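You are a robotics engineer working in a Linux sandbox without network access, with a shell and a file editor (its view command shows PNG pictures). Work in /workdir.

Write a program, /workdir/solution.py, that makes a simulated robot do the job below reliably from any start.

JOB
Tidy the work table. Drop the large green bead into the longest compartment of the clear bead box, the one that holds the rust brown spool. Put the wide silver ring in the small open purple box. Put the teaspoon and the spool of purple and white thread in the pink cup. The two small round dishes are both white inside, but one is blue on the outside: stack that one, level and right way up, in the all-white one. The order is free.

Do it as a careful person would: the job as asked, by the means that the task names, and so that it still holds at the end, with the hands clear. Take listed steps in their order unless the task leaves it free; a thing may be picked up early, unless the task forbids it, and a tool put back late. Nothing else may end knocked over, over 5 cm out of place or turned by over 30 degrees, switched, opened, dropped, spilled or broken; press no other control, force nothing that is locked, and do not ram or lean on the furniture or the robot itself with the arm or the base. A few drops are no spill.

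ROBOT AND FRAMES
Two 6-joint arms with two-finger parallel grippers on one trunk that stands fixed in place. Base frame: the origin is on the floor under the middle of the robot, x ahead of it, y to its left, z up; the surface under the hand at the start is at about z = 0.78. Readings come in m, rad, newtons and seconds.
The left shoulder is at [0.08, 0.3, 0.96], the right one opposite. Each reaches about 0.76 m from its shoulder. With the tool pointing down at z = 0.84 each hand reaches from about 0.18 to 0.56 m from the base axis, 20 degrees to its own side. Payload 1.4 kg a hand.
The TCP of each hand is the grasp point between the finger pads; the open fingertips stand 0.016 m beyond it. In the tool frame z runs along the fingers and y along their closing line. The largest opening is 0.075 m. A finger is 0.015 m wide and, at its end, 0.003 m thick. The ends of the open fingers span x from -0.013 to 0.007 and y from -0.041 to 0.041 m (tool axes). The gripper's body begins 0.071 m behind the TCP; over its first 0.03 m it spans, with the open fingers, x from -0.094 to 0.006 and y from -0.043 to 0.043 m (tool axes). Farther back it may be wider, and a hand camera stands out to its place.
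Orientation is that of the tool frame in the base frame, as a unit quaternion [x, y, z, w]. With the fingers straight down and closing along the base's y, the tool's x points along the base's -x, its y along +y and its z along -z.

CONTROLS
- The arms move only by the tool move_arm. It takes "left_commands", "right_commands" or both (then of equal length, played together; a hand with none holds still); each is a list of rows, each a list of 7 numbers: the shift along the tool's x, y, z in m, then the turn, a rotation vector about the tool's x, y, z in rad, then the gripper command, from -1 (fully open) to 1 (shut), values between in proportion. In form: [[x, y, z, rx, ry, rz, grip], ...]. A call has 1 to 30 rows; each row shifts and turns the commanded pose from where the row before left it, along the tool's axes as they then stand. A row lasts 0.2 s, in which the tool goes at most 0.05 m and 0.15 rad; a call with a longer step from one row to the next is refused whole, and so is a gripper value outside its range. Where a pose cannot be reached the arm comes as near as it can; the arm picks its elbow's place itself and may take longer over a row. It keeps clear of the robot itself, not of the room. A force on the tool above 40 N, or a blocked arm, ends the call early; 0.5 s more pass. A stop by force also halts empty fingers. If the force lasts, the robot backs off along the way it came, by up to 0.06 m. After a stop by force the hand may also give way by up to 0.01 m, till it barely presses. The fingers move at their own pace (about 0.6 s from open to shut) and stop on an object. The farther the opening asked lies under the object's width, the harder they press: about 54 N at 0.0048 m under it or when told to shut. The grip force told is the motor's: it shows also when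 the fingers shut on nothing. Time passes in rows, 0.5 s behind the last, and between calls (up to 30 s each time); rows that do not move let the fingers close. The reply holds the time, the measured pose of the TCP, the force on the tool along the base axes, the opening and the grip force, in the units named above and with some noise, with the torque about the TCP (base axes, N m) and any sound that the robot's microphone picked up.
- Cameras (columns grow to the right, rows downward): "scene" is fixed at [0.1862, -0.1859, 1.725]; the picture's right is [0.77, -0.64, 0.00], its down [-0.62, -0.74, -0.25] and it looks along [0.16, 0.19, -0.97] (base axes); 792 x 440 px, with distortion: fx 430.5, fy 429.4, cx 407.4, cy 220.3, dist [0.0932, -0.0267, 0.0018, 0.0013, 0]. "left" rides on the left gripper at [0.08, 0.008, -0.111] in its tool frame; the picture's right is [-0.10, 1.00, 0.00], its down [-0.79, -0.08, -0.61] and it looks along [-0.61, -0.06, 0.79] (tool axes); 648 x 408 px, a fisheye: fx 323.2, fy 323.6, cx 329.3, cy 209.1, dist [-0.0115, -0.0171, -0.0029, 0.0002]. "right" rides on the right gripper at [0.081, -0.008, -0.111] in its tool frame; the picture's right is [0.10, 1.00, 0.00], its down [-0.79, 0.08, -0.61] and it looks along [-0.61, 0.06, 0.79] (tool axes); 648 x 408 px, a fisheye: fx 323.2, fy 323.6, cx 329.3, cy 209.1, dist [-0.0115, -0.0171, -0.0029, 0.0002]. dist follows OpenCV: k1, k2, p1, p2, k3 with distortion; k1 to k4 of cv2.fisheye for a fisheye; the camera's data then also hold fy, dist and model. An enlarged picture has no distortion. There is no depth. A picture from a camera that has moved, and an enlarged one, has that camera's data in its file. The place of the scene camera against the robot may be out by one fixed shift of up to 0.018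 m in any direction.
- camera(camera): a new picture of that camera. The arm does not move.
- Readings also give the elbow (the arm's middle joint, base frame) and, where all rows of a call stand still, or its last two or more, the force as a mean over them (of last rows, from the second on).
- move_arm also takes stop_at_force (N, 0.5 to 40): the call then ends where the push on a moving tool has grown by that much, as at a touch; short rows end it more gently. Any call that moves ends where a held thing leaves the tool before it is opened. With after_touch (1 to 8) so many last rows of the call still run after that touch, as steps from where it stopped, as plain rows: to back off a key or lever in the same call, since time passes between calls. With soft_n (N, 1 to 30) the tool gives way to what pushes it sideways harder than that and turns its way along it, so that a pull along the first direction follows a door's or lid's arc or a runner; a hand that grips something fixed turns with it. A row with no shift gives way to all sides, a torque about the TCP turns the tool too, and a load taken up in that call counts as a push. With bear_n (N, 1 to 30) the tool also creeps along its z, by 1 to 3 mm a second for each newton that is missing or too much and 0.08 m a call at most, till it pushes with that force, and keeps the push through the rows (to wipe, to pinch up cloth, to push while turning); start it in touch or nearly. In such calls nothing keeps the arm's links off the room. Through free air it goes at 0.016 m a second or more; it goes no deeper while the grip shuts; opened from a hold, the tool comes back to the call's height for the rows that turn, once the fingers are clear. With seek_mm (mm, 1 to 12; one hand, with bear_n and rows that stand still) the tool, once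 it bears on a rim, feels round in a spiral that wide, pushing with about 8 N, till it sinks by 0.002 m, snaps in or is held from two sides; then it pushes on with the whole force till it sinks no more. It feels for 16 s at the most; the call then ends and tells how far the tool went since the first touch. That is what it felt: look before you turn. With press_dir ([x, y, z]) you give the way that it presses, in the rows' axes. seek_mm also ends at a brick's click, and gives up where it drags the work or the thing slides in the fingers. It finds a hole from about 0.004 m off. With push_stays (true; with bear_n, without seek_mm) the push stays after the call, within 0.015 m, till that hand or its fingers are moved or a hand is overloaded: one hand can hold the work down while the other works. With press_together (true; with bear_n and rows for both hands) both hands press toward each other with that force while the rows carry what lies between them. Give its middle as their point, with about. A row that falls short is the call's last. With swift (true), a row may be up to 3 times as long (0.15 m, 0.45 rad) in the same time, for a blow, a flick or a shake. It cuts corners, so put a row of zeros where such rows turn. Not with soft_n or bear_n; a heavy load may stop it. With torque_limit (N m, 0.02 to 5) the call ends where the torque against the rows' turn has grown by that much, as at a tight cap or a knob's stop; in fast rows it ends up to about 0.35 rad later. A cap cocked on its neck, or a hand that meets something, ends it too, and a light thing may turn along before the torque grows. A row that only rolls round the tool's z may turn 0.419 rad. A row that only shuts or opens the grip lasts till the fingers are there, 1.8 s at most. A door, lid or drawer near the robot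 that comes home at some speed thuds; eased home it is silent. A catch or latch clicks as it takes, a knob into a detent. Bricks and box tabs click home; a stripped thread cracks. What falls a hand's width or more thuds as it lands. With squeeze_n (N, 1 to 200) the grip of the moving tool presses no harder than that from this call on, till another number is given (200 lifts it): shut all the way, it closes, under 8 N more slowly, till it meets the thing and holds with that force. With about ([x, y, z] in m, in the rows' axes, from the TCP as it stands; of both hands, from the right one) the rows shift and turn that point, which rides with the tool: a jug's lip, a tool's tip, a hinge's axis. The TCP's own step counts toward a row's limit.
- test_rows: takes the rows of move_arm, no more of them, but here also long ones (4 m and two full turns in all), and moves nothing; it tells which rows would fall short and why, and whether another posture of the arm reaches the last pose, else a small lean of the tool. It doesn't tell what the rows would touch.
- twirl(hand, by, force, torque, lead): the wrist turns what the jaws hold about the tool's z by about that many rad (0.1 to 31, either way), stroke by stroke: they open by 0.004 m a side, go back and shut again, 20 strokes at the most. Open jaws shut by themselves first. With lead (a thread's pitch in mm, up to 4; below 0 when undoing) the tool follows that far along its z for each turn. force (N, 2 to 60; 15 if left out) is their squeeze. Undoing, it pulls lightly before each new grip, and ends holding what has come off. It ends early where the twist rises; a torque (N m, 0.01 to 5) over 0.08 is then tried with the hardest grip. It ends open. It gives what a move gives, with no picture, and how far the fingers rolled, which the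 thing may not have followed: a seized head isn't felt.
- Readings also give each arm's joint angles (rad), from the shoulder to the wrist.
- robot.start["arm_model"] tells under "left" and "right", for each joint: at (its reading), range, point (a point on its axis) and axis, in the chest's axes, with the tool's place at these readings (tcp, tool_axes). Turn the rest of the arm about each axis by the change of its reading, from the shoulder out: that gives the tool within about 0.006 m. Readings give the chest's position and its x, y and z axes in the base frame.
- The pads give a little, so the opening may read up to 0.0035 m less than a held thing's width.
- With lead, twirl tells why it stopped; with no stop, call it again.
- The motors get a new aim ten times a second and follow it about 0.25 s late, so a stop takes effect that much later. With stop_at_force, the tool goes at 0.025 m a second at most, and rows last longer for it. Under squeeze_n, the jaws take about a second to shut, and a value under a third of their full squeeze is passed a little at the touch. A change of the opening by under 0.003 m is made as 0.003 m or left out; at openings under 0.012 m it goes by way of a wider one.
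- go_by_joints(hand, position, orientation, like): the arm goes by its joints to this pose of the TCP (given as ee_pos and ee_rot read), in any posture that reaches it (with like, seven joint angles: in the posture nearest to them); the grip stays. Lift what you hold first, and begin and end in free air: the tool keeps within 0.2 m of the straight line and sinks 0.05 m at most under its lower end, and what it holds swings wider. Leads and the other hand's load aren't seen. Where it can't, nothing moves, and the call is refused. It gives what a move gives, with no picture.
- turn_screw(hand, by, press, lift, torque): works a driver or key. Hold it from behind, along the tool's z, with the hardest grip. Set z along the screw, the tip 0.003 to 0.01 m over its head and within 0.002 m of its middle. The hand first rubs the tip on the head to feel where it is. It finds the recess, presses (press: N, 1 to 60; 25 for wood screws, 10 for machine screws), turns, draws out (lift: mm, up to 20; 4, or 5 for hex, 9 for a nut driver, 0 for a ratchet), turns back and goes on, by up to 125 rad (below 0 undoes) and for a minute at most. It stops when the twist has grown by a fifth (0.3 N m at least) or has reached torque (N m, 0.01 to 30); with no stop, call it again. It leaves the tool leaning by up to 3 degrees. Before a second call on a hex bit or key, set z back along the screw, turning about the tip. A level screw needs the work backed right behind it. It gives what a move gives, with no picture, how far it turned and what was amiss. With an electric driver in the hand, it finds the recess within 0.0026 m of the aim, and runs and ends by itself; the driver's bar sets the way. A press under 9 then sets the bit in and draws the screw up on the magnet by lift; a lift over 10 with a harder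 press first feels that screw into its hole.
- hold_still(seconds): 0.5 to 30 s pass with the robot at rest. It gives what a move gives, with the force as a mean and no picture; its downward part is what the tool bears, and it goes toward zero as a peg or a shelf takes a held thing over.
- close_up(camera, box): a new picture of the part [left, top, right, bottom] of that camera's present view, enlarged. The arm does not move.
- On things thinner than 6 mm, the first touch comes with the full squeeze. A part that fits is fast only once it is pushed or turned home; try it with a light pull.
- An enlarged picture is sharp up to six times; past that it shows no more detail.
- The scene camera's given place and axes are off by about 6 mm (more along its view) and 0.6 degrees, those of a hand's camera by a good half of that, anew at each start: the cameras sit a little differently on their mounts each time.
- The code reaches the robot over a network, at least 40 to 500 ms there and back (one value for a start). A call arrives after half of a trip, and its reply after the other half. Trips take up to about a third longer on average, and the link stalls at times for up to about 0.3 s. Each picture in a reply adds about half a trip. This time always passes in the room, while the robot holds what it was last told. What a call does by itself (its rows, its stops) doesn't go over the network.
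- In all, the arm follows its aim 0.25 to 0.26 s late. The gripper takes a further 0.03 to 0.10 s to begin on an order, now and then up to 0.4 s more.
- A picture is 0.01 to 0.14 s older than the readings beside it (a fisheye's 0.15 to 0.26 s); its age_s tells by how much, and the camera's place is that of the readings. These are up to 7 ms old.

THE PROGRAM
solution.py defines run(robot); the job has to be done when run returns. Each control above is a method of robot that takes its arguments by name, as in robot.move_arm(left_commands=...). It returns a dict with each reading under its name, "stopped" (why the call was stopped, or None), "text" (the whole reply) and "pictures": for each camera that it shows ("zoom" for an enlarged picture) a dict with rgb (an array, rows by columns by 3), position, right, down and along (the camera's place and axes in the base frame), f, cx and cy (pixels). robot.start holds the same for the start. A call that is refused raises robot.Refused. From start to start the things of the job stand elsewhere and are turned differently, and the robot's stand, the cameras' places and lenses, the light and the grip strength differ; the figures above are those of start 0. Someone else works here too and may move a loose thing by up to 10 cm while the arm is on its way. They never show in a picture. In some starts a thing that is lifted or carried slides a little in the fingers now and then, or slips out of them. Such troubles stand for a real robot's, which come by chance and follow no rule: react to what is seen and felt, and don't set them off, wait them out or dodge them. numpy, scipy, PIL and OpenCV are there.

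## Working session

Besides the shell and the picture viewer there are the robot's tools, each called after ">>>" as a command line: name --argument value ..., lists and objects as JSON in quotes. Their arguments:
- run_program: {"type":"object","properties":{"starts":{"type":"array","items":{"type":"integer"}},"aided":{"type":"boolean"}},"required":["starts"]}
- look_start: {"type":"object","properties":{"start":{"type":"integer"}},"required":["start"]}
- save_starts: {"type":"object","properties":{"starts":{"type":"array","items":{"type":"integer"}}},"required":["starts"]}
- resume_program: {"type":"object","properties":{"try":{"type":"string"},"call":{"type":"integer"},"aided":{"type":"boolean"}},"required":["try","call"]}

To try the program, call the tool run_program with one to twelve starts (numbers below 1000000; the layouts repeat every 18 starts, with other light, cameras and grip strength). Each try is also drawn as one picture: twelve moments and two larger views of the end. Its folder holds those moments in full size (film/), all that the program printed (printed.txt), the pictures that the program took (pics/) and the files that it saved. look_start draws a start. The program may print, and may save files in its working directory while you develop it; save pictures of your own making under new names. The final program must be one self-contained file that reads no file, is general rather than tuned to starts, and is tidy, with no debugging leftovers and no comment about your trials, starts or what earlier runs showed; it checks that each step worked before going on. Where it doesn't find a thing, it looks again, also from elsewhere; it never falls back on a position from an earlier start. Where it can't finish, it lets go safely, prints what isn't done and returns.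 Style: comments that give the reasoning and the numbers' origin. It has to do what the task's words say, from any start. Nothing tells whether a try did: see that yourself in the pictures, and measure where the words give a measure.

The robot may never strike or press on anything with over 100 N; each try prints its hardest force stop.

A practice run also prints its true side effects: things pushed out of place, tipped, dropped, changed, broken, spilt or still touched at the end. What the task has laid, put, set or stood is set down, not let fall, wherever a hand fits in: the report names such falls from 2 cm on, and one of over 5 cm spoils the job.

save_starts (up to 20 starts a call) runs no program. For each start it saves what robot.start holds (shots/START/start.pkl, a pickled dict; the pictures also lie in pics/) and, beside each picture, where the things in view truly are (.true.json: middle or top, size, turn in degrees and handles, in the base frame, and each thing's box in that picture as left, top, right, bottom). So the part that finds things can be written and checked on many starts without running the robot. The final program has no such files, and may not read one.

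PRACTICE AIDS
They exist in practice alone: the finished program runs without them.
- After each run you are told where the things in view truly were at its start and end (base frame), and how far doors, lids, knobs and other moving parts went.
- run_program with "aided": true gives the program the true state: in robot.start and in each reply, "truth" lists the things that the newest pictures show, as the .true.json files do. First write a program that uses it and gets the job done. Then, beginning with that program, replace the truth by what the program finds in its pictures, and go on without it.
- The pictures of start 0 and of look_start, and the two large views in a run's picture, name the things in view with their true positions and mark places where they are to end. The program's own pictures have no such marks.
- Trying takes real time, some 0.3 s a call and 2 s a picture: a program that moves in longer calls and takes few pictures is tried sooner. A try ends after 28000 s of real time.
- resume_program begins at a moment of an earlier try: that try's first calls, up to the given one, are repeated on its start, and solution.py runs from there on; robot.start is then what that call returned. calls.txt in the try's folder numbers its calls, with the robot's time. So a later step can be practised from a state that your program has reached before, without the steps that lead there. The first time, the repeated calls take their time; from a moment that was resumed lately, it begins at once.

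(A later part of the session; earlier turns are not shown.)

```bash
cd /workdir && ls && wc -l src/* && cat build.sh && cat src/a_base.py
```

```text
__pycache__
bb_test.py
build.sh
calfit.py
common.py
dev
e1.py
e2.py
ed.py
fric.py
fric2.py
hold2.py
hold3.py
hold4.py
hold_test.py
jl.py
lg.py
mont.py
off.py
pics
plan_test.py
pnp.py
reach_test.py
reg.py
runs
self1.py
self2.py
shots
show.py
slides.py
solution.py
src
src_bak_018
src_bak_025
src_v1
src_v2
start0
t1.py
t10.py
t11.py
t12.py
t13.py
t14.py
t15.py
t16.py
t17.py
t18.py
t19.py
t2.py
t20.py
t21.py
t22.py
t23.py
t24.py
t25.py
t26.py
t27.py
t28.py
t3.py
t30.py
t31.py
t32.py
t33.py
t34.py
t4.py
t5.py
t6.py
t7.py
t8.py
t9.py
t_box.py
t_dish.py
tv.sh
v
   348 src/a_base.py
   339 src/b_view.py
   341 src/c_things.py
   384 src/d_bench.py
   425 src/e_jobs.py
   238 src/f_work.py
    84 src/k0.py
  2159 total
#!/bin/bash
# usage: build.sh [dev tail]   -> solution.py
cd /workdir
cat src/a_base.py src/b_view.py $(ls src/[c-j]_*.py 2>/dev/null) > solution.py
if [ -n "$1" ]; then cat dev/log.py "$@" >> solution.py; fi
python3 -m py_compile solution.py && wc -l solution.py
"""Tidy the bead table with two arms and their hand cameras.

The arms' readings are off by several degrees, so the program first looks at the
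table from a number of postures and works out the joints' true zeros from the
grain of the wood. The same pictures show where the things stand. Each thing is
then looked at again from close by before it is taken, and so is its goal before
it is let go; what has moved or slipped meanwhile is found and taken anew.

Lengths are in metres, angles in radians, places in the base frame. A pose is a
pair (TCP, tool axes as columns). Sizes of things were measured in pictures.
"""
import contextlib
import itertools

import cv2
import numpy as np
from scipy.ndimage import distance_transform_edt, map_coordinates
from scipy.optimize import least_squares, minimize
from scipy.spatial import ConvexHull
from scipy.spatial.distance import cdist
from scipy.spatial.transform import Rotation

TABLE = 0.78                        # the table top, as the task gives it
MAT = TABLE + 0.004                 # the top of the knitted mat on it
UP = np.array([0.0, 0.0, 1.0])
DOWN_AXES = np.diag([-1.0, 1.0, -1.0])   # fingers down, camera toward the robot
FULL_OPENING = 0.075
TIP = 0.016                         # the fingertips stand this far beyond the TCP
rad = np.radians


class Setback(Exception):
    """A step did not work out; it is begun again after a fresh look."""


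# ------------------------------------------------------------------ geometry

def unit(v):
    return v / np.linalg.norm(v, axis=-1, keepdims=True)


def wrap(angle):
    return (angle + np.pi) % (2 * np.pi) - np.pi


def turn(vector):
    return Rotation.from_rotvec(vector).as_matrix()


def turn_between(a, b):
    """Rotation vector, in the base frame, that takes the axes a to the axes b."""
    return Rotation.from_matrix(b @ np.swapaxes(a, -1, -2)).as_rotvec()


def heading_of(v):
    return np.arctan2(v[..., 1], v[..., 0])


def level(heading):
    """The level unit vector with this heading."""
    return np.stack([np.cos(heading), np.sin(heading), np.zeros_like(heading)], -1)


def tool_axes(heading, tilt=0.0, roll=0.0):
    """Fingers leaning by tilt from straight down toward heading. With no roll they
    close level and the camera is on the side away from heading: low for a tilt
    above zero, high for one below."""
    angles = np.stack(np.broadcast_arrays(heading, -np.asarray(tilt), -np.asarray(roll)), -1)
    return Rotation.from_euler("ZYZ", angles).as_matrix() @ DOWN_AXES


def apply(axes, v):
    return np.einsum("...ij,...j->...i", axes, v)


def grid(*ranges):
    """Every combination of the given values, one array for each range."""
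    return [g.ravel() for g in np.meshgrid(*ranges, indexing="ij")]


class Kinematics:
    """One arm in closed form: a turn about the vertical, three parallel pitch
    joints, then yaw and roll about one point. Works on whole arrays of postures."""

    JOINTS = [0, 1, 3, 4, 5, 6]     # the third of the seven readings is no joint

    def __init__(self, model, chest, sign):
        points = np.array(model["point"])[self.JOINTS] + chest
        at = np.array(model["at"])[self.JOINTS]
        roll_axis = unit(np.array(model["axis"][6]))
        base, shoulder, elbow, wrist, yaw_point, roll_point = points
        hub = roll_point + roll_axis * ((yaw_point - roll_point) @ roll_axis)
        self.sign = sign            # the right arm (-1) mirrors the left (+1)
        self.limits = np.array(model["range"])[self.JOINTS]
        self.base = np.array([base[0], base[1], shoulder[2]])
        self.neck, self.upper, self.fore, self.link = (
            np.linalg.norm(b - a) for a, b in
            ((self.base, shoulder), (shoulder, elbow), (elbow, wrist), (wrist, hub)))
        self.bend = at[1] + at[2] - np.arccos((wrist - elbow)[2] / self.fore)
        self.hub_to_tcp = np.array(model["tool_axes"]) @ (model["tcp"] + chest - hub)
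        self.shift = np.zeros(3)    # where the whole arm truly stands, less where it is said to

    def chain(self, q):
        """Elbow, wrist, the hub of yaw and roll, TCP and tool axes at the angles q."""
        q = np.moveaxis(q, -1, 0)
        azimuth, pitch = -self.sign * q[0], q[1] + q[2] + q[3]
        out = level(azimuth)

        def limb(length, angle):
            return length * (np.sin(angle)[..., None] * out + np.cos(angle)[..., None] * UP)

        elbow = self.base + self.shift + self.neck * out + limb(self.upper, q[1])
        wrist = elbow + limb(self.fore, q[1] + q[2] - self.bend)
        hub = wrist + limb(self.link, pitch)
        hand = np.stack([pitch - np.pi, self.sign * (q[4] - np.pi / 2), self.sign * q[5]], -1)
        axes = turn(azimuth[..., None] * UP) @ Rotation.from_euler("YXZ", hand).as_matrix() @ DOWN_AXES
        return elbow, wrist, hub, hub + axes @ self.hub_to_tcp, axes

    def pose(self, q):
        return self.chain(q)[3:]

    def solve(self, tcp, axes):
        """The angles for a pose, elbow up; NaN where it is out of reach."""
        hub = tcp - axes @ self.hub_to_tcp - self.base - self.shift
        azimuth = heading_of(hub)
        m = turn(-azimuth[..., None] * UP) @ axes @ DOWN_AXES
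        pitch = np.arctan2(m[..., 0, 2], m[..., 2, 2]) + np.pi
        yaw = -np.arcsin(np.clip(m[..., 1, 2], -1, 1))
        roll = np.arctan2(m[..., 1, 0], m[..., 1, 1])
        out = np.hypot(hub[..., 0], hub[..., 1]) - self.neck - self.link * np.sin(pitch)
        up = hub[..., 2] - self.link * np.cos(pitch)
        cos = (out ** 2 + up ** 2 - self.upper ** 2 - self.fore ** 2) / (2 * self.upper * self.fore)
        fold = np.where(np.abs(cos) < 1, np.arccos(np.clip(cos, -1, 1)), np.nan)
        lift = np.arctan2(out, up) - np.arctan2(self.fore * np.sin(fold), self.upper + self.fore * cos)
        elbow = fold + self.bend
        return np.stack([-self.sign * azimuth, lift, elbow, wrap(pitch - lift - elbow),
                         np.pi / 2 + self.sign * yaw, self.sign * roll], -1)

    def slack(self, q):
        """How far the nearest joint is from its end. An elbow 0.35 rad from straight counts
        as one, since the hand is slow to settle there and lies far from where it is read."""
        room = np.minimum(q - self.limits[:, 0], self.limits[:, 1] - q).min(-1)
        return np.nan_to_num(np.minimum(room, (q[..., 2] - self.bend - 0.35) / 2), nan=-1.0)


# A finger in tool axes, as sections (z, least x, thickness): its edge on the
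# camera's side runs straight at x = FINGER_FRONT, the other slants at 45 degrees.
FINGER = np.array([[TIP, -0.006, 0.003], [-0.013, -0.033, 0.007],
                   [-0.035, -0.053, 0.015], [-0.060, -0.097, 0.025]])
FINGER_FRONT = 0.006
# The rest of the hand as balls (x, y, z, radius): the rail, the motor, the camera.
HAND_BALLS = np.array(
    [[x, y, -0.076, 0.016] for x in (-0.082, -0.057, -0.033, -0.008) for y in (-0.03, 0.0, 0.03)]
    + [[-0.044, 0.0, z, 0.032] for z in (-0.105, -0.135)]
    + [[-0.084, 0.0, -0.1, 0.016], [0.02, 0.0, -0.122, 0.012], [0.05, 0.0, -0.122, 0.012],
       [0.087, 0.0, -0.12, 0.026]])


def finger_points(opening, side, depths):
    """Points round one finger's sections at these depths (tool axes)."""
    back = np.interp(-depths, -FINGER[:, 0], FINGER[:, 1])
    thick = np.interp(-depths, -FINGER[:, 0], FINGER[:, 2])
    return np.concatenate([
        np.stack([back + (FINGER_FRONT - back) * a, side * (opening / 2 + thick * b), depths], -1)
        for a in (0.0, 0.33, 0.67, 1.0) for b in (0.0, 1.0)])


def finger_slices(opening):
    depths = np.linspace(TIP, -0.062, 9)
    return [finger_points(opening, side, depths[k:k + 2]) for side in (-1, 1) for k in range(8)]


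# ------------------------------------------------------------------ moving

# How far each joint trails its command while it turns, measured on slow moves; the
# shoulder's figure is for each metre of reach, since its friction grows with its load.
TRAILING = np.array([0.0035, 0.029, 0.006, 0.006, 0.0055, 0.005])
STILL = np.zeros(6)


class Arm:
    """One arm. Poses given to it and read from it are true ones: the readings
    with the joints' zero errors taken out."""

    def __init__(self, robot, name, readings):
        self.robot, self.name, self.readings = robot, name, readings
        self.sign = 1 if name == "left" else -1
        self.kin = Kinematics(robot.start["arm_model"][name],
                              np.array(robot.start["chest position"]), self.sign)
        self.offsets = np.zeros(6)  # true angles less read angles, on the whole
        self.play = np.zeros(6)     # what bending and backlash add to that just now
        self.grain = None           # the map of the table that tells the play
        self.mount = np.zeros(6)    # the camera's turn and shift on its mount, tool axes
        self.wood = None            # the table's colour in this hand's camera
        self.aim = self.read_angles  # where the joints are meant to be, as read
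        self.sag = np.zeros(6)      # by how much the command has to lead them, friction apart
        self.command = self.aim     # the angles of the pose that was last commanded
        self.asked_opening = FULL_OPENING
        self.held = None            # the thing in the fingers, posed in tool axes
        self.taken_at = None        # the pose in which it was taken, and how it was held then
        self.way_back = []          # while the hand is down among things: the TCPs it came by
        self.ahead = []             # the postures that it is about to go through
        self.shunned = []           # postures that have not served, each with what its like costs from now on

    @property
    def zeros(self):
        return self.offsets + self.play

    @property
    def read_angles(self):
        return np.array(self.readings[self.name + "_joint angles"])[Kinematics.JOINTS]

    @property
    def angles(self):
        return self.read_angles + self.zeros

    @property
    def intended(self):
        return self.aim + self.zeros

    @property
    def pose(self):
        return self.kin.pose(self.angles)

    @property
    def miss(self):
        """From the TCP to where it is meant to be."""
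        return self.kin.pose(self.intended)[0] - self.pose[0]

    @property
    def opening(self):
        return self.readings[self.name + "_opening"]

    def carried(self):
        return self.held.out_of(*self.pose)

    def slack(self, q):
        return np.minimum(self.kin.slack(q), self.kin.slack(q - self.zeros))

    def dislike(self, postures):
        return sum(np.where(np.abs(postures - posture).max(1) < 0.2, cost, 0) for posture, cost in self.shunned)

    def rows(self, tcps, axes):
        """Rows that lead the commanded pose through these poses."""
        tcp, tool = self.kin.pose(self.command)
        tcps, axes = np.vstack([tcp, tcps]), np.concatenate([tool[None], axes])
        return (np.stack([np.diff(tcps, axis=0), turn_between(axes[:-1], axes[1:])], 1) @ axes[:-1]).reshape(-1, 6)

    def commands(self, rows):
        grip = float(np.clip(1 - 2 * self.asked_opening / FULL_OPENING, -1, 1))
        return {self.name + "_commands": [[*map(float, row), grip] for row in rows]}

    def allows(self, postures):
        """Whether the robot would go through these true postures; it has its own idea of keeping clear of itself."""
        rows = self.rows(*self.kin.pose(postures - self.zeros + self.sag))
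        try:
            return "fall short" not in self.robot.test_rows(**self.commands(rows))["text"]
        except self.robot.Refused:
            return False

    def send(self, rows, **options):
        """Play rows; a stop or a row that falls short is a setback."""
        for first in range(0, len(rows), 30):
            try:
                reply = self.robot.move_arm(**self.commands(rows[first:first + 30]), **options)
            except self.robot.Refused as refusal:
                raise Setback(f"the {self.name} arm refused a move: {refusal}") from None
            self.readings.update(reply)
            if reply["stopped"] or "out of reach" in reply["text"]:
                self.aim = self.command = self.read_angles      # the robot goes on from where the arm is
                raise Setback(f"the {self.name} arm was stopped: {reply['stopped'] or 'out of reach'}")

    def follow(self, path, speed=0.2, push=0.03):
        """Go through a row of true postures. The command leads each joint by its sag, and by
        its friction the way it has to turn. What is then missing is added to the sag, but
        push at most, since each millimetre of it presses a newton on anything in the way."""
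        path = path - self.zeros
        last_leg = path[-1] - (self.read_angles if len(path) < 12 else path[-10])
        friction = TRAILING * [1, np.hypot(*(self.kin.pose(path[-1])[0] - self.kin.base)[:2]), 1, 1, 1, 1]
        trail = friction * np.clip(last_leg / 0.004, -1, 1)
        commanded = np.vstack([self.command, path + self.sag + trail])
        self.send([*self.rows(*paced(*self.kin.pose(commanded), speed)), STILL])    # the still row lets the arm arrive
        self.aim, self.command = path[-1], commanded[-1]
        missing = self.aim - self.read_angles
        # A joint that was not asked to turn tells of its sag only if friction cannot explain the miss.
        unexplained = missing + trail - np.clip(missing + trail, -friction, friction)
        change = 0.8 * np.where(np.abs(last_leg) > 0.004, missing, unexplained)
        size = np.linalg.norm(self.kin.pose(self.aim + change)[0] - self.kin.pose(self.aim)[0])
        self.sag = self.sag + change * min(1, push / (size + 1e-9))

    def slide(self, tcp, axes=None, speed=0.06, push=0.008):
        """Go straight to a nearby pose."""
        start, start_axes = self.kin.pose(self.intended)
        swing = np.zeros(3) if axes is None else turn_between(start_axes, axes)
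        part = np.linspace(0, 1, int(max(np.linalg.norm(tcp - start) / 0.01, np.linalg.norm(swing) / 0.05)) + 2)[:, None]
        path = self.kin.solve(start + part * (tcp - start), turn(part * swing) @ start_axes)
        if self.slack(path[1:]).min() < min(-0.03, self.slack(self.intended)):
            raise Setback(f"the {self.name} arm cannot reach along its way")
        self.follow(path, speed, push)

    def advance(self, tcp, axes, speed=0.05):
        """Go on to a pose down among the things. Friction leaves the TCP up to a centimetre off, which
        is made good; False if it stays off, since then something is in the way."""
        self.way_back.append(self.kin.pose(self.intended)[0])
        self.slide(tcp, axes, speed, 0.004)
        for close_enough in (0.002, 0.002, 0.004):
            if close_enough < np.linalg.norm(self.miss) < 0.012:
                self.follow(self.intended[None], push=0.003)
        return np.linalg.norm(self.miss) < 0.007

    def come_out(self):
        while self.way_back:
            self.slide(self.way_back[-1])
            self.way_back.pop()

    def set_opening(self, opening, squeeze=200):
        self.asked_opening = opening
        self.send([STILL], squeeze_n=squeeze)

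    def look(self):
        """A picture, placed by the table's grain. If that is not found in it, the hand may not yet have been at rest."""
        for pause in ([], [STILL] * 4):
            self.send(pause)
            view = View(self, self.robot.camera(camera=self.name)["pictures"][self.name])
            if self.grain is None or self.grain.locate(view):
                break
        self.play = view.play
        return view


def paced(tcps, axes, speed):
    """One pose for each row of a move at about speed (m/s) from the first of these poses through the rest."""
    shifts, turns = np.diff(tcps, axis=0), turn_between(axes[:-1], axes[1:])
    # A row lasts 0.2 s and may turn by 0.15 rad; slow moves turn slowly too.
    cost = np.maximum(np.linalg.norm(shifts, axis=1) / (0.2 * speed), np.linalg.norm(turns, axis=1) / min(0.14, speed))
    marks = np.concatenate([[0], np.cumsum(cost + 1e-9)])
    steps = np.ones(int(np.ceil(marks[-1])) + (marks[-1] > 2))
    if marks[-1] > 2:               # half steps at both ends keep the soft arm from swinging
        steps[[0, -1]] = 0.5
    at = np.interp(np.cumsum(steps) / steps.sum() * marks[-1], marks, np.arange(len(marks)))
    k = np.minimum(at.astype(int), len(shifts) - 1)
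    return tcps[k] + (at - k)[:, None] * shifts[k], turn((at - k)[:, None] * turns[k]) @ axes[k]


def joint_path(start, end):
    return np.linspace(start, end, int(np.abs(end - start).max() / 0.03) + 2)
```

```bash
cd /workdir && cat src/d_bench.py
```

```text
# ------------------------------------------------------------------ the bench

# Poses of the left hand as (x, y, z, heading, tilt, roll), in degrees; the right hand takes
# their mirror images. They show the whole reach and turn every joint, 0.18 m over the table.
SURVEY = [(0.40, 0.30, 0.97, 0, 0, 0), (0.42, 0.30, 0.96, 90, 0, 0), (0.29, 0.30, 0.99, 0, 0, 0),
          (0.45, 0.32, 1.02, 10, 20, 0), (0.56, 0.17, 1.02, -10, 35, 0), (0.60, 0.13, 1.00, -20, 40, 90),
          (0.45, 0.10, 1.00, -25, 20, 0), (0.50, 0.08, 1.00, -25, 25, -90), (0.42, 0.14, 0.98, -100, 22, 0),
          (0.38, 0.28, 0.96, -110, 0, 0), (0.27, 0.12, 0.99, -25, 0, 0)]
PARKED = (0.25, 0.52, 0.98, 40, 0, 0)
# The beam that carries the arms, their feet and the camera's pole, with the margin that the robot keeps.
TRUNK = blocks(([-0.2, -0.44, 0.7], [0.16, 0.44, 0.885]), ([0.0, -0.04, 0.8], [0.13, 0.04, 1.8]),
               *[([-0.02, y - 0.06, 0.8], [0.13, y + 0.06, 1.0]) for y in (-0.3, 0.3)])
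CAMERA_SEAT = np.array([0.08, 0.0, -0.111])
VOXEL, CLUTTER_HEIGHT = 0.01, 0.13
STRAYING = 0.125                    # a thing may be moved by 0.1 m, and its place is not known exactly


def posture(arm, x, y, z, heading, tilt, roll):
    """The true angles at which the arm reads this pose, mirrored for the right arm."""
    axes = tool_axes(rad(arm.sign * heading), rad(tilt), rad(arm.sign * roll))
    return arm.kin.solve(np.array([x, arm.sign * y, z]) + arm.kin.shift, axes) + arm.zeros


def in_base(tcps, axes, points):
    """Points given in tool axes, for each of many poses."""
    return tcps[:, None] + points @ np.swapaxes(axes, 1, 2)


def arm_balls(arm, postures):
    """Middles and radii of balls that fill the hand behind its fingers, and the links."""
    elbow, wrist, hub, tcps, axes = arm.kin.chain(postures)
    links = [hub, (hub + wrist) / 2] + [wrist + part * (elbow - wrist) for part in np.linspace(0, 1, 6)]
    return (np.concatenate([in_base(tcps, axes, HAND_BALLS[:, :3]), np.stack(links, 1)], 1),
            np.append(HAND_BALLS[:, 3], [0.045] * len(links)))


def claimed_balls(arm):
    """Balls that fill an arm with its fingers, where it is and where it is about to go."""
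    postures = np.array([arm.angles, *arm.ahead[::2]])
    balls, radii = arm_balls(arm, postures)
    fingers = in_base(*arm.kin.pose(postures), np.array([[0.0, 0.0, 0.0], [-0.02, 0.0, -0.04]]))
    return np.concatenate([balls, fingers], 1).reshape(-1, 3), np.tile(np.append(radii, [0.04, 0.05]), len(postures))


def both_fingers(opening):
    depths = np.array([TIP, 0.01, 0.003, -0.005, -0.013, -0.024, -0.035, -0.048, -0.06])
    return np.concatenate([finger_points(opening, side, depths) for side in (-1, 1)])


class Bench:
    """The two arms and what they know of the table."""

    def __init__(self, robot):
        readings = dict(robot.start)
        self.arms = [Arm(robot, name, readings) for name in ("left", "right")]
        self.things = {}            # what stands on the table, by name
        self.inside = {}            # for each thing that lies in its goal, the goal's name
        self.laid_anew = set()      # the names of those that were taken and laid down again
        self.hard_to_see = None     # the name of one that was just missed though it was there
        self.mat = self.scale = None    # the slabs; the scale is the one under a raised dish
        self.clutter = None         # distance to all else, on a grid
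        self.first_views, self.first_things = [], []    # the table as it was found

    def other(self, arm):
        return self.arms[arm is self.arms[0]]

    def besides(self, *names):
        """All known things but these, with what the hands hold."""
        held = [arm.carried() for arm in self.arms if arm.held]
        return [thing for thing in [*self.things.values(), *held] if thing.name not in names]

    def ground(self, points):
        """The height of what a thing would lie on at these points."""
        height = np.full(points.shape[:-1], TABLE)
        for slab in filter(None, (self.mat, self.scale)):
            height[slab.beside(points) < 0] = slab.middle[2]
        return height

    def surely_table(self, points):
        """Whether points lie between the mat and the things as they first stood. The table's
        edges are hard to tell from the wooden floor, but they cannot run there."""
        corners = self.mat.middle + block_edges(0, [*self.mat.half, 0]) @ self.mat.axes.T
        edges = ConvexHull(np.concatenate([corners, *[thing.at(thing.shape.points) for thing in self.first_things]])[:, :2]).equations
        return (points[..., :2] @ edges[:, :2].T + edges[:, 2]).max(-1) < 0

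    def update(self, thing):
        """Note a thing's new place; what lies in it has gone along."""
        for name, goal in self.inside.items():
            if goal == thing.name:
                self.things[name] = self.things[name].moved(thing.position - self.things[goal].position)
        self.things[thing.name] = thing

    # ---- the first look round

    def survey(self):
        views = []
        for arm in self.arms:
            tcp = arm.pose[0]
            arm.slide(np.array([tcp[0], tcp[1], max(tcp[2], 0.96)]), speed=0.15)
        for arm in self.arms:
            for pose in SURVEY:
                with contextlib.suppress(Setback):      # a view from where it got to serves as well
                    arm.follow(joint_path(arm.intended, posture(arm, *pose)))
                views.append(arm.look())
            arm.follow(joint_path(arm.intended, posture(arm, *PARKED)))
        if calibrate(self.arms, views) < 300:
            print("Little of the table's grain could be matched; the arms may be some millimetres out.")
        self.take_stock(views)

    def take_stock(self, views):
        self.mat = Slab("mat", views, MAT)
        self.arms[0].grain = self.arms[1].grain = Grain(views, self.mat)
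        for name in ("cup", "purple box", "bead box", "bead", "spool"):
            self.search(name, views, FAIR)
        self.tell_dishes_apart(views)
        for name in ("spoon", "ring"):      # bare metal last, when its look-alikes are known
            self.search(name, views, FAIR)
        self.map_clutter(views)
        self.first_views, self.first_things = views, list(self.things.values())
        for view in views:
            view.classes.clear()            # they fill much memory and are seldom needed again

    def search(self, name, views, least, round_about=None):
        """Look in these views for a thing with the least contrast given, all over the
        table or as far as it may have strayed from a point. True if it was found."""
        low, high = (REACH_LOW, REACH_HIGH) if round_about is None else (round_about[:2] - STRAYING, round_about[:2] + STRAYING)
        if name == "blue dish":
            guesses = likely_places(stances(name)[0], views, low, high, self.ground, self.besides(name))
            if "white dish" in self.things:     # it may have slipped and lie partly on that
                guesses += [Thing(name, point, np.eye(3)) for point in self.things["white dish"].at(circle(0.03, NESTED, 6))]
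            return self.search_dish(views, guesses)
        for thing in candidates(name, views, low, high, self.ground, self.besides(name)):
            match = thing.contrast * min(1, thing.seen / 0.8)   # a part of a look-alike matches all too easily
            if match > max(least, CERTAIN) or match > least and not self.was_always_there(thing):
                self.update(thing)
                return True
        return False

    def search_dish(self, views, guesses):
        """Look for the blue dish by its rim, which also tells how high and how slanting it lies."""
        white = self.things.get("white dish")
        for rim in sorted((fit_rim(guess, best_views(guess, views)[:2]) for guess in guesses), key=lambda rim: -rim.contrast):
            if rim.contrast > RIM_SEEN and (white is None or np.linalg.norm(rim.position - white.position) > 0.007):
                if judged(rim, views, [telling(view, []) for view in views]).contrast > 0.25:
                    self.update(rim)
                    return True
        return False

    def was_always_there(self, thing):
        """Whether the first views show something else like a thing in its place: then it may be a look-alike."""
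        if any(first.name == thing.name and apart(first, thing) < 0.02 for first in self.first_things):
            return False
        views = best_views(thing, self.first_views)
        return judged(thing.moved(0), views, [telling(view, self.first_things) for view in views]).contrast > 0.25

    def tell_dishes_apart(self, views):
        """Find the two white rims, at whatever height, and see which has a blue wall under it."""
        others, rims = self.besides("white dish", "blue dish"), []
        for guess in likely_places(stances("blue dish")[0], views, REACH_LOW, REACH_HIGH, lambda points: TABLE + 0.015, others, 5):
            rim = fit(guess, best_views(guess, views), ANY_WAY[:3], others)
            if rim.contrast > FAIR and abs(rim.position[2] - TABLE - 0.02) < 0.04:
                rims.append(rim)
        for rim in sorted(rims, key=lambda rim: -rim.contrast)[:2]:
            whole, shares = Thing("white dish", rim.position, rim.axes), np.zeros(2)
            for view in views:
                wall = cv2.erode(whole.silhouette(view, "white") & ~rim.silhouette(view, "white") & view.clear,
                                 np.ones((3, 3), np.uint8))
                shares += (view.colour("navy") * wall).sum(), (view.colour("white") * wall).sum()
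            dish = rim if shares[0] > shares[1] else whole
            if dish.name not in self.things:
                if dish.position[2] > TABLE + 0.012 and self.scale is None:
                    self.scale = Slab("black", views, dish.position[2], dish)
                dish.position[2] = self.ground(dish.position)
                self.things[dish.name] = fit(dish, best_views(dish, views), dish.level_ways, others)

    def map_clutter(self, views):
        """Space is free where a view sees through it to the table or to a known thing.
        All other space counts as taken, up to the height of the tallest clutter."""
        level_points = plane_points(REACH_LOW, REACH_HIGH, VOXEL, TABLE)
        layers = np.arange(0, CLUTTER_HEIGHT + 0.05, VOXEL)
        points = (level_points[:, :, None] + layers[:, None] * UP).reshape(len(level_points), -1, 3)
        free = np.zeros(points.shape[:2])
        for view in views:
            bare = np.maximum(view.colour("wood") + view.colour("mat"), 0)
            for thing in self.things.values():
                for colour in thing.shape.layers:
                    bare = np.maximum(bare, cv2.dilate(thing.silhouette(view, colour), np.ones((7, 7), np.uint8)))
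            if self.scale is not None:
                bare = np.maximum(bare, view.covered([self.scale.middle + block_edges(0, [*self.scale.half, 0]) @ self.scale.axes.T]))
            # Closing takes out studs, seams and the fringes between colours.
            bare = cv2.morphologyEx(bare, cv2.MORPH_CLOSE, np.ones((7, 7), np.uint8)) * view.clear
            free += view.sample(bare, points) > 0.7
        free = (free > 0).reshape(*level_points.shape[:2], -1) | (layers > CLUTTER_HEIGHT)
        taken = ~np.maximum.accumulate(free, axis=2)        # nothing floats
        taken[:, :, :2] = False                             # papers and the like are no obstacle to the hand's bulk
        self.clutter = distance_transform_edt(~taken) * VOXEL - VOXEL / 2

    # ---- keeping clear

    def distance(self, points, skip=(), give=0.0):
        """From points to the nearest thing or clutter, or to the table and the scale, which count
        as lower by give. Farther than 0.05 m is not told apart."""
        nearest = np.minimum(points[..., 2] + give - TABLE, 0.1)
        if self.scale is not None:
            nearest = np.minimum(nearest, np.maximum(points[..., 2] + give - self.scale.middle[2], self.scale.beside(points)))
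        low = points[..., 2] < TABLE + CLUTTER_HEIGHT + 0.07
        points = points[low]
        some = map_coordinates(self.clutter, ((points - [*REACH_LOW, TABLE]) / VOXEL).T, order=1, mode="nearest")
        for thing in self.things.values():
            if thing.name not in skip:
                near = ((points - thing.middle) ** 2).sum(1) < (thing.shape.radius + 0.07) ** 2
                some[near] = np.minimum(some[near], thing.distance(points[near]))
        nearest[low] = np.minimum(nearest[low], some)
        return nearest

    def clearances(self, arm, postures, opening, skip=()):
        """For each posture the room round the fingers (which may just touch the table), and round the rest."""
        tcps, axes = arm.kin.pose(postures)
        fingers = self.distance(in_base(tcps, axes, both_fingers(opening)), skip, 0.01).min(1)
        balls, radii = arm_balls(arm, postures)
        room = self.distance(balls, skip)
        room[:, :len(HAND_BALLS)] = np.minimum(room, TRUNK(balls))[:, :len(HAND_BALLS)]
        theirs, their_radii = claimed_balls(self.other(arm))
        apart = (cdist(balls.reshape(-1, 3), theirs) - their_radii).min(1).reshape(room.shape) - 0.04
        fingers_apart = (cdist(tcps, theirs) - their_radii).min(1) - 0.05
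        return fingers, np.minimum((np.minimum(room, apart) - radii).min(1), fingers_apart)

    def load_clearance(self, arm, held, postures, skip=()):
        points = in_base(*arm.kin.pose(postures), held.at(held.shape.points))
        return self.distance(points, skip).min(1)

    def shortfall(self, arm, path):
        """By how much a path comes nearer to anything than it should."""
        tcps = arm.kin.pose(path)[0]
        # An empty hand passes 0.1 m over the table, and so over whatever may have been moved unseen.
        below = self.load_clearance(arm, arm.held, path) if arm.held else tcps[:, 2] - TIP - TABLE - 0.075
        room = np.array([*self.clearances(arm, path, arm.opening), below])
        # The soft arm cuts corners by a centimetre or two; the ends have the room they have.
        way = np.cumsum(np.linalg.norm(np.diff(tcps, axis=0, prepend=tcps[:1]), axis=1))
        wanted = np.minimum(0.025, np.minimum(room[:, :1] + 0.2 * way, room[:, -1:] + 0.2 * (way[-1] - way)) - 0.003)
        return max(0.0, (wanted - room).max())

    def travel(self, arm, goal, onward=()):
        """Go to a posture by the lowest way that keeps well clear of everything, provided
        that the robot would also go on through the postures onward. False if there is none."""
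        def raised(q, part):        # toward a posture with the hand 0.27 m over the table
            return q + part * (np.array([q[0], 0.35, 1.15, 1.1, q[4], q[5]]) - q)

        def drawn_in(q):            # the same nearer to the shoulder, where it passes the other arm
            return np.array([q[0], -0.1, 1.0, 1.2, np.pi / 2, q[5]])

        arm.come_out()
        start = arm.intended
        ways = [[start, raised(start, first), raised(goal, second), goal] for first, second in
                [(0, 0), (0.2, 0.2), (0.5, 0.1), (0.1, 0.5), (0.5, 0.5), (1, 0.4), (0.4, 1), (1, 1)]]
        ways.append([start, raised(start, 0.6), drawn_in(start), drawn_in(goal), raised(goal, 0.6), goal])
        paths = [np.concatenate([joint_path(a, b) for a, b in zip(stops, stops[1:])]) for stops in ways]
        for shortfall, k in sorted((self.shortfall(arm, path), k) for k, path in enumerate(paths)):
            marks = paths[k][np.linspace(0, len(paths[k]) - 1, 19).astype(int)]
            if shortfall < 0.015 and arm.allows(np.array([*marks, *onward])):
                arm.follow(paths[k], 0.15 if arm.held else 0.22)
                arm.ahead = list(onward)
                return True
        arm.shunned.append((goal, np.inf))
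        return False

    def park(self, *arms):
        """Take these arms out of the way; the other one goes first if it bars the way."""
        def parked(arm):
            goal = posture(arm, *PARKED)
            return np.abs(arm.intended - goal).max() < 0.05 or self.travel(arm, goal)

        for arm in arms:
            if not (parked(arm) or parked(self.other(arm)) and parked(arm)):
                arm.slide(arm.pose[0] + 0.04 * UP)
                if not parked(arm):
                    raise Setback(f"the {arm.name} arm finds no clear way back")

    # ---- looking again

    @property
    def free_to_look(self):
        """The arms that hold nothing, or nothing that hides much."""
        return [arm for arm in self.arms if not arm.held or arm.held.shape.radius < 0.02]

    def viewpoint(self, arm, point, elevation, not_along=()):
        """Score and posture for a look at a point from about this elevation, past the
        other hand, and from another side than the directions not_along."""
        heading, tilt, roll, aside, far = grid(
            rad(np.arange(-180, 180, 20)), rad([0, 12, 25, 38, 50]), rad(np.arange(-180, 180, 30)), [-0.4, 0, 0.4], [0.22, 0.3])
        axes = tool_axes(heading, tilt, roll)
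        # Some 18 degrees under the picture's top edge the point is clear of the fingers.
        ray = apply(axes, unit(np.stack([np.full_like(aside, -0.33), aside, np.ones_like(aside)], -1)))
        postures = arm.kin.solve(point - far[:, None] * ray - axes @ CAMERA_SEAT, axes)
        score = -10 * np.abs(np.arcsin(-ray[:, 2]) - elevation) - 15 * far - 2 * np.abs(aside)
        for direction in not_along:
            score -= 8 * np.maximum(unit(ray[:, :2]) @ unit(direction[:2] + 1e-9), 0) ** 2
        score -= 0.5 * np.nan_to_num(np.abs(postures - arm.intended)).max(1) + arm.dislike(postures)
        balls, radii = arm_balls(self.other(arm), self.other(arm).angles[None])
        between = np.clip(ray @ (point - balls[0]).T, 0, far[:, None])
        score -= 10 * (np.linalg.norm(point - between[..., None] * ray[:, None] - balls, axis=-1) < radii + 0.025).any(1)
        best = np.flatnonzero((arm.slack(postures) > 0.12) & np.isfinite(score))
        best = best[np.argsort(-score[best])[:600]]
        if len(best):
            fingers, rest = self.clearances(arm, postures[best], arm.opening)
            best = best[(fingers > 0.035) & (rest > 0.025) & (arm.kin.pose(postures[best])[0][:, 2] > TABLE + 0.11)]
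        return (score[best[0]], postures[best[0]]) if len(best) else (-np.inf, None)

    def look(self, arm):
        """A view without the pixels that the other hand's fingers may hide."""
        view, other = arm.look(), self.other(arm)
        tcp, axes = other.pose
        if np.linalg.norm(tcp - view.position) < 0.4 and view.sees(tcp[None, None]):
            view.clear &= ~view.covered([tcp + part @ axes.T for part in finger_slices(other.opening)])
        return view

    def look_at(self, point, elevation, arms, not_along=()):
        """A view of a point by the better placed of these arms, in a list; empty if none can get there."""
        for _ in range(4):
            plans = [(*self.viewpoint(arm, point, elevation, not_along), arm) for arm in arms]
            _, goal, arm = max(plans, key=lambda plan: plan[0])
            if goal is not None and self.travel(arm, goal):
                return [self.look(arm)]
        return []

    def look_round(self, point, elevations):
        """Views of a point by the free hands, each from another side. From the second on, yields all so far."""
        views = []
        for elevation in elevations:
            sides = [point - view.position for view in views[-2:] if np.linalg.norm((point - view.position)[:2]) > 0.08]
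            views = views + self.look_at(point, elevation, self.free_to_look, sides)
            if len(views) > 1:
                yield views

    def follow_up(self, name, views):
        """Bring a thing's place up to date from fresh views. False if they do not show it."""
        old = self.things[name]
        if name == "bead box":
            return rust_in_place(old, views)
        if name == "blue dish":
            return self.search_dish(views, [old]) or self.search(name, views, SURE, old.position)
        new = fit(old, views, old.level_ways, self.besides(name))
        stayed = new.contrast > 0.25 and apart(old, new) < 0.005
        if new.seen > 0.4 and new.contrast > (FAIR if stayed else SURE):
            self.update(new)
            return True
        return stayed and new.seen > 0.15 or self.search(name, views, SURE, old.position)

    def in_sight(self, name, views):
        """Whether a hand that has come to a thing may go on. If its views do not show the thing, that is
        looked for and the hand has to come anew; found where it was, it is just hard to see from there."""
        old, hard_to_see, self.hard_to_see = self.things[name], self.hard_to_see, None
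        if self.follow_up(name, views) or name == hard_to_see:
            return True
        if not self.find_again(name):
            raise Setback(f"the {name} is nowhere to be seen")
        if apart(old, self.things[name]) < 0.02:
            self.hard_to_see = name
        return False

    def notice_changes(self, views):
        """Look about for the nearby things that these views do not show where they were."""
        hidden = {"bead box", *self.inside, self.inside.get("blue dish")}
        for name, thing in list(self.things.items()):
            if name not in hidden and max(view.sharpness(thing.middle) for view in views) > 0.3:
                if judged(thing, views, [telling(view, self.besides(name)) for view in views]).contrast < 0.3:
                    self.search(name, views, CERTAIN, thing.position)

    def find_again(self, name):
        """Look for a thing from above where it was last, then from elsewhere, then all over the table."""
        self.park(*self.arms)
        views = []
        if name in self.things:
            last = self.things[name].middle
            last[2] = self.ground(last)
            for views in self.look_round(last, (1.4, 1.0, 1.0)):
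                if (len(views) > 2 or name != "bead box") and self.search(name, views, 0.5, last):
                    return True
        for arm in self.free_to_look:
            self.park(self.other(arm))
            views += [self.look(arm) for pose in SURVEY[2::2] if self.travel(arm, posture(arm, *pose))]
            if views and self.search(name, views, 0.5):
                return True
        return False
```

```bash
cd /workdir && cat src/f_work.py
```

```text
# ------------------------------------------------------------------ taking and putting

def holds(arm):
    return arm.opening > 0.0008     # shut on nothing the fingers read zero


def check_grip(arm):
    if not holds(arm):
        raise Setback(f"the {arm.held.name} has left the fingers")


def approach(bench, arm, option):
    """Travel to the first stop of the way in. False if the robot would not go the whole course."""
    course = option.course(arm)
    return bench.travel(arm, course[0], course[1:])


def come_to(bench, job):
    """Bring an open hand to the first stop of its way to the job's thing. Returns the arm, the grasp,
    and the thing as it was planned for; from there all is seen to stand as the plan has it."""
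    for _ in range(8):
        bench.park(*bench.arms)
        _, arm, grasp = plan_grasp(bench, job)
        if grasp is None:
            raise Setback(f"no hand can take the {job.name} where it lies")
        before = dict(bench.things)
        arm.set_opening(job.opening)
        if approach(bench, arm, grasp):
            views = [arm.look()]
            bench.notice_changes(views)
            if bench.in_sight(job.name, views) and all(apart(before[name], bench.things[name]) < 0.01 for name in before):
                return arm, grasp, before[job.name]
    raise Setback(f"no hand gets to the {job.name}")


def take(bench, job):
    """Take the job's thing and lift it. Returns the arm that holds it."""
    def aim():      # the grasp moves along with the thing
        now = bench.things[job.name]
        swing = now.axes @ planned.axes.T
        if np.linalg.norm(turn_between(planned.axes, now.axes)) > 0.3 or apart(planned, now) > 0.015:
            raise Setback(f"the {job.name} is not where it was")
        return now.middle + swing @ (grasp.tcps - planned.middle), swing @ grasp.axes

    arm, grasp, planned = come_to(bench, job)
    arm.shunned.append((arm.intended, 4))       # should this go fail, the next is rather made in another way
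    for deeper in (0.0, 0.003):
        tcp, axes = aim()
        arm.advance(tcp + grasp.way[1], axes, 0.07)
        if not bench.follow_up(job.name, [arm.look()]):
            raise Setback(f"the {job.name} is not where it was")
        tcp, axes = aim()
        if not all(arm.advance(tcp + offset, axes, 0.04) for offset in (*grasp.way[1:], deeper * axes[:, 2])):
            raise Setback(f"something is in the way to the {job.name}")
        arm.set_opening(0.0, job.squeeze)
        if job.width[0] < arm.opening < job.width[1]:
            break
        arm.set_opening(job.opening)            # at best they have caught its edge
        arm.come_out()
    else:
        raise Setback(f"the fingers have not closed on the {job.name}")
    # Closing centres the thing between the pads; along them it is where the hand has got to.
    arm.held = bench.things.pop(job.name).into(tcp + axes @ ((arm.pose[0] - tcp) @ axes * [1, 0, 1]), axes)
    arm.taken_at, arm.way_back = (tcp, axes, arm.held), [tcp + grasp.go]
    arm.come_out()
    check_grip(arm)
    return arm


def post_watcher(bench, arm, point):
    """A hand's own camera sees a long thing end on, so the other hand comes to look at this point from
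    the side, from where it leaves the first one room to go on. Returns its view, in a list, if it can."""
    watcher, ahead = bench.other(arm), arm.pose[1][:, 2]
    for _ in range(3):
        views = bench.look_at(point, 0.6, [watcher], [ahead, -ahead])
        if not views or arm.allows(np.array(arm.ahead)):
            return views
        watcher.shunned.append((watcher.intended, np.inf))
    bench.park(watcher)
    return []


def look_on(bench, watcher, beside):
    """Add a view of the watching hand to its earlier ones. It has not moved, so bare metal shows as what has changed."""
    beside.append(bench.look(watcher))
    if len(beside) > 2:
        beside[-1].take_changes_for("silver", beside[:2])


def close_in(bench, arm, job, place, beside):
    """At the first stops of the way to the goal, see how the goal stands and how the thing is held,
    and mend the plan. Returns the place, or None if the hand has to come anew."""
    for stop in range(job.looks):
        if stop and not arm.advance(place.tcps + place.way[stop], place.axes):
            return None
        check_grip(arm)
        view = arm.look()
        if beside:
            look_on(bench, bench.other(arm), beside)
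        elif job.watched and not stop:
            beside += post_watcher(bench, arm, bench.things[job.goal].position + 0.11 * UP)
        was, now = arm.carried(), job.in_hand(bench, arm, view, beside)
        if now is not None:
            arm.held = now.into(*arm.pose)
        bench.notice_changes([view, *beside[-1:]])
        if not stop and not bench.in_sight(job.goal, [view, *beside]):
            return None
        place = plan_place(bench, arm, job, arm.held, stop)[1]
        # At the last stop the thing is too near its goal for more than a small correction.
        if place is None or stop == job.looks - 1 and apart(was, arm.carried()) > 0.012:
            return None
        if np.linalg.norm(place.tcps + place.way[stop] - arm.pose[0]) > 0.03 or np.linalg.norm(turn_between(arm.pose[1], place.axes)) > 0.6:
            return None
        if not arm.advance(place.tcps + place.way[stop], place.axes):
            return None
    return place


def put(bench, arm, job):
    """Carry the held thing to its goal and set it down. Returns the watching hand's view of the outcome, if any."""
    for _ in range(8):
        arm.come_out()
        bench.park(bench.other(arm))
        place, beside = plan_place(bench, arm, job, arm.held)[1], []
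        if place is None:
            break
        if not approach(bench, arm, place):
            continue
        first, place = arm.intended, close_in(bench, arm, job, place, beside)
        arm.shunned.append((first, 2))
        if place is not None and all(arm.advance(place.tcps + offset, place.axes, 0.04) for offset in place.way[job.looks:]):
            arm.advance(place.tcps, place.axes, 0.03)       # if it stops short here, it rests already
            check_grip(arm)
            let_go(bench, arm, place.tcps + place.go)
            if len(beside) > 2:     # back where the watching hand first saw it, the hand is no change
                arm.slide(place.tcps + place.way[0])
                look_on(bench, bench.other(arm), beside)
                return beside[-1:]
            return []
    raise Setback(f"the {job.name} cannot be put down as it is held")


def let_go(bench, arm, way_out):
    arm.set_opening(arm.opening + 0.009)
    bench.things[arm.held.name], arm.held, arm.way_back = arm.carried(), None, [way_out]
    arm.come_out()


def lay_down(bench, arm):
    """Set the held thing down on a spot from which it can be taken anew, or else right under the hand."""
    bench.park(bench.other(arm))
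    job = next(job for job in JOBS if job.name == arm.held.name)
    any(approach(bench, arm, plan_laying(bench, arm, job)) for _ in range(3))
    bench.laid_anew.add(job.name)
    arm.look()
    (tcp, axes), thing = arm.kin.pose(arm.intended), arm.carried()
    drop = thing.at(thing.shape.points)[:, 2].min() - bench.ground(thing.middle) - 0.002
    for rest in (0.04, 0.025, 0.01, 0.0):
        if rest < drop and not arm.advance(tcp - (drop - rest) * UP, axes):
            break
    let_go(bench, arm, arm.pose[0] - 0.04 * axes[:, 2] + 0.02 * UP)


def clear_hands(bench):
    """Take the hands out from among the things, empty, and park them."""
    for _ in range(3):
        try:
            for arm in bench.arms:
                if arm.held:
                    arm.send([STILL] * 3)           # lets the fingers shut if the thing is gone
                    if not holds(arm):
                        bench.things[arm.held.name], arm.held = arm.carried(), None
                if not arm.held and arm.asked_opening == 0:
                    arm.set_opening(arm.opening + 0.012)
                arm.come_out()
                if arm.held:
                    lay_down(bench, arm)
            bench.park(*bench.arms)
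            return
        except Setback as setback:
            print(f"Setback: {setback}.")


def is_done(bench, job, beside=()):
    """Whether the job's thing rests in its goal, by the watching hand's view or else by looks from two or three sides."""
    for views in itertools.chain([beside] if beside else [], bench.look_round(job.spot(bench), job.elevations)):
        thing = job.resting(bench, views) if job.sees_goal(bench, views) else None
        if thing is not None:
            bench.things[job.name], bench.inside[job.name] = thing, job.goal
            return True
    return False


def do(bench, job, amiss):
    """Up to five goes at one job, given what was amiss with it before. Returns what still is, or None once it is seen to be done."""
    if any(name not in bench.inside for name in job.after):
        return f"it has to go in after the {job.after[0]}"
    for arm in bench.arms:
        arm.shunned = []
    for _ in range(5):
        try:
            if job.goal not in bench.things and not bench.find_again(job.goal):
                return f"the {job.goal} is nowhere to be seen"
            if amiss or job.name not in bench.things:
                found = bench.find_again(job.name)
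                # It may have fallen into its goal, or have lain there unseen.
                if not found or np.linalg.norm((bench.things[job.name].middle - job.spot(bench))[:2]) < 0.07:
                    if is_done(bench, job):
                        return None
                if not found:
                    return "it is nowhere to be seen"
            if is_done(bench, job, put(bench, take(bench, job), job)):
                return None
            amiss = f"it is not seen to rest in the {job.goal}"
        except Setback as setback:
            amiss = str(setback)
        print(f"Setback with the {job.name}: {amiss}.")
        clear_hands(bench)
    return amiss


def run(robot):
    bench, amiss = Bench(robot), {}
    try:
        bench.survey()
        for name in sorted({name for job in JOBS for name in (job.name, job.goal)} - set(bench.things)):
            bench.find_again(name)      # before any hand goes down, since it could be in the way
        for job in 2 * JOBS:            # what fails at first gets a second turn
            if job.name not in bench.inside:
                amiss[job] = do(bench, job, amiss.get(job))
    except Setback as setback:
        print(f"Setback: {setback}.")
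    clear_hands(bench)
    for job in JOBS:
        if job.name in bench.inside:
            print(f"The {job.name} is in the {job.goal}.")
        else:
            print(f"Not done: the {job.name} in the {job.goal}; {amiss.get(job, 'the work broke off')}.")
```

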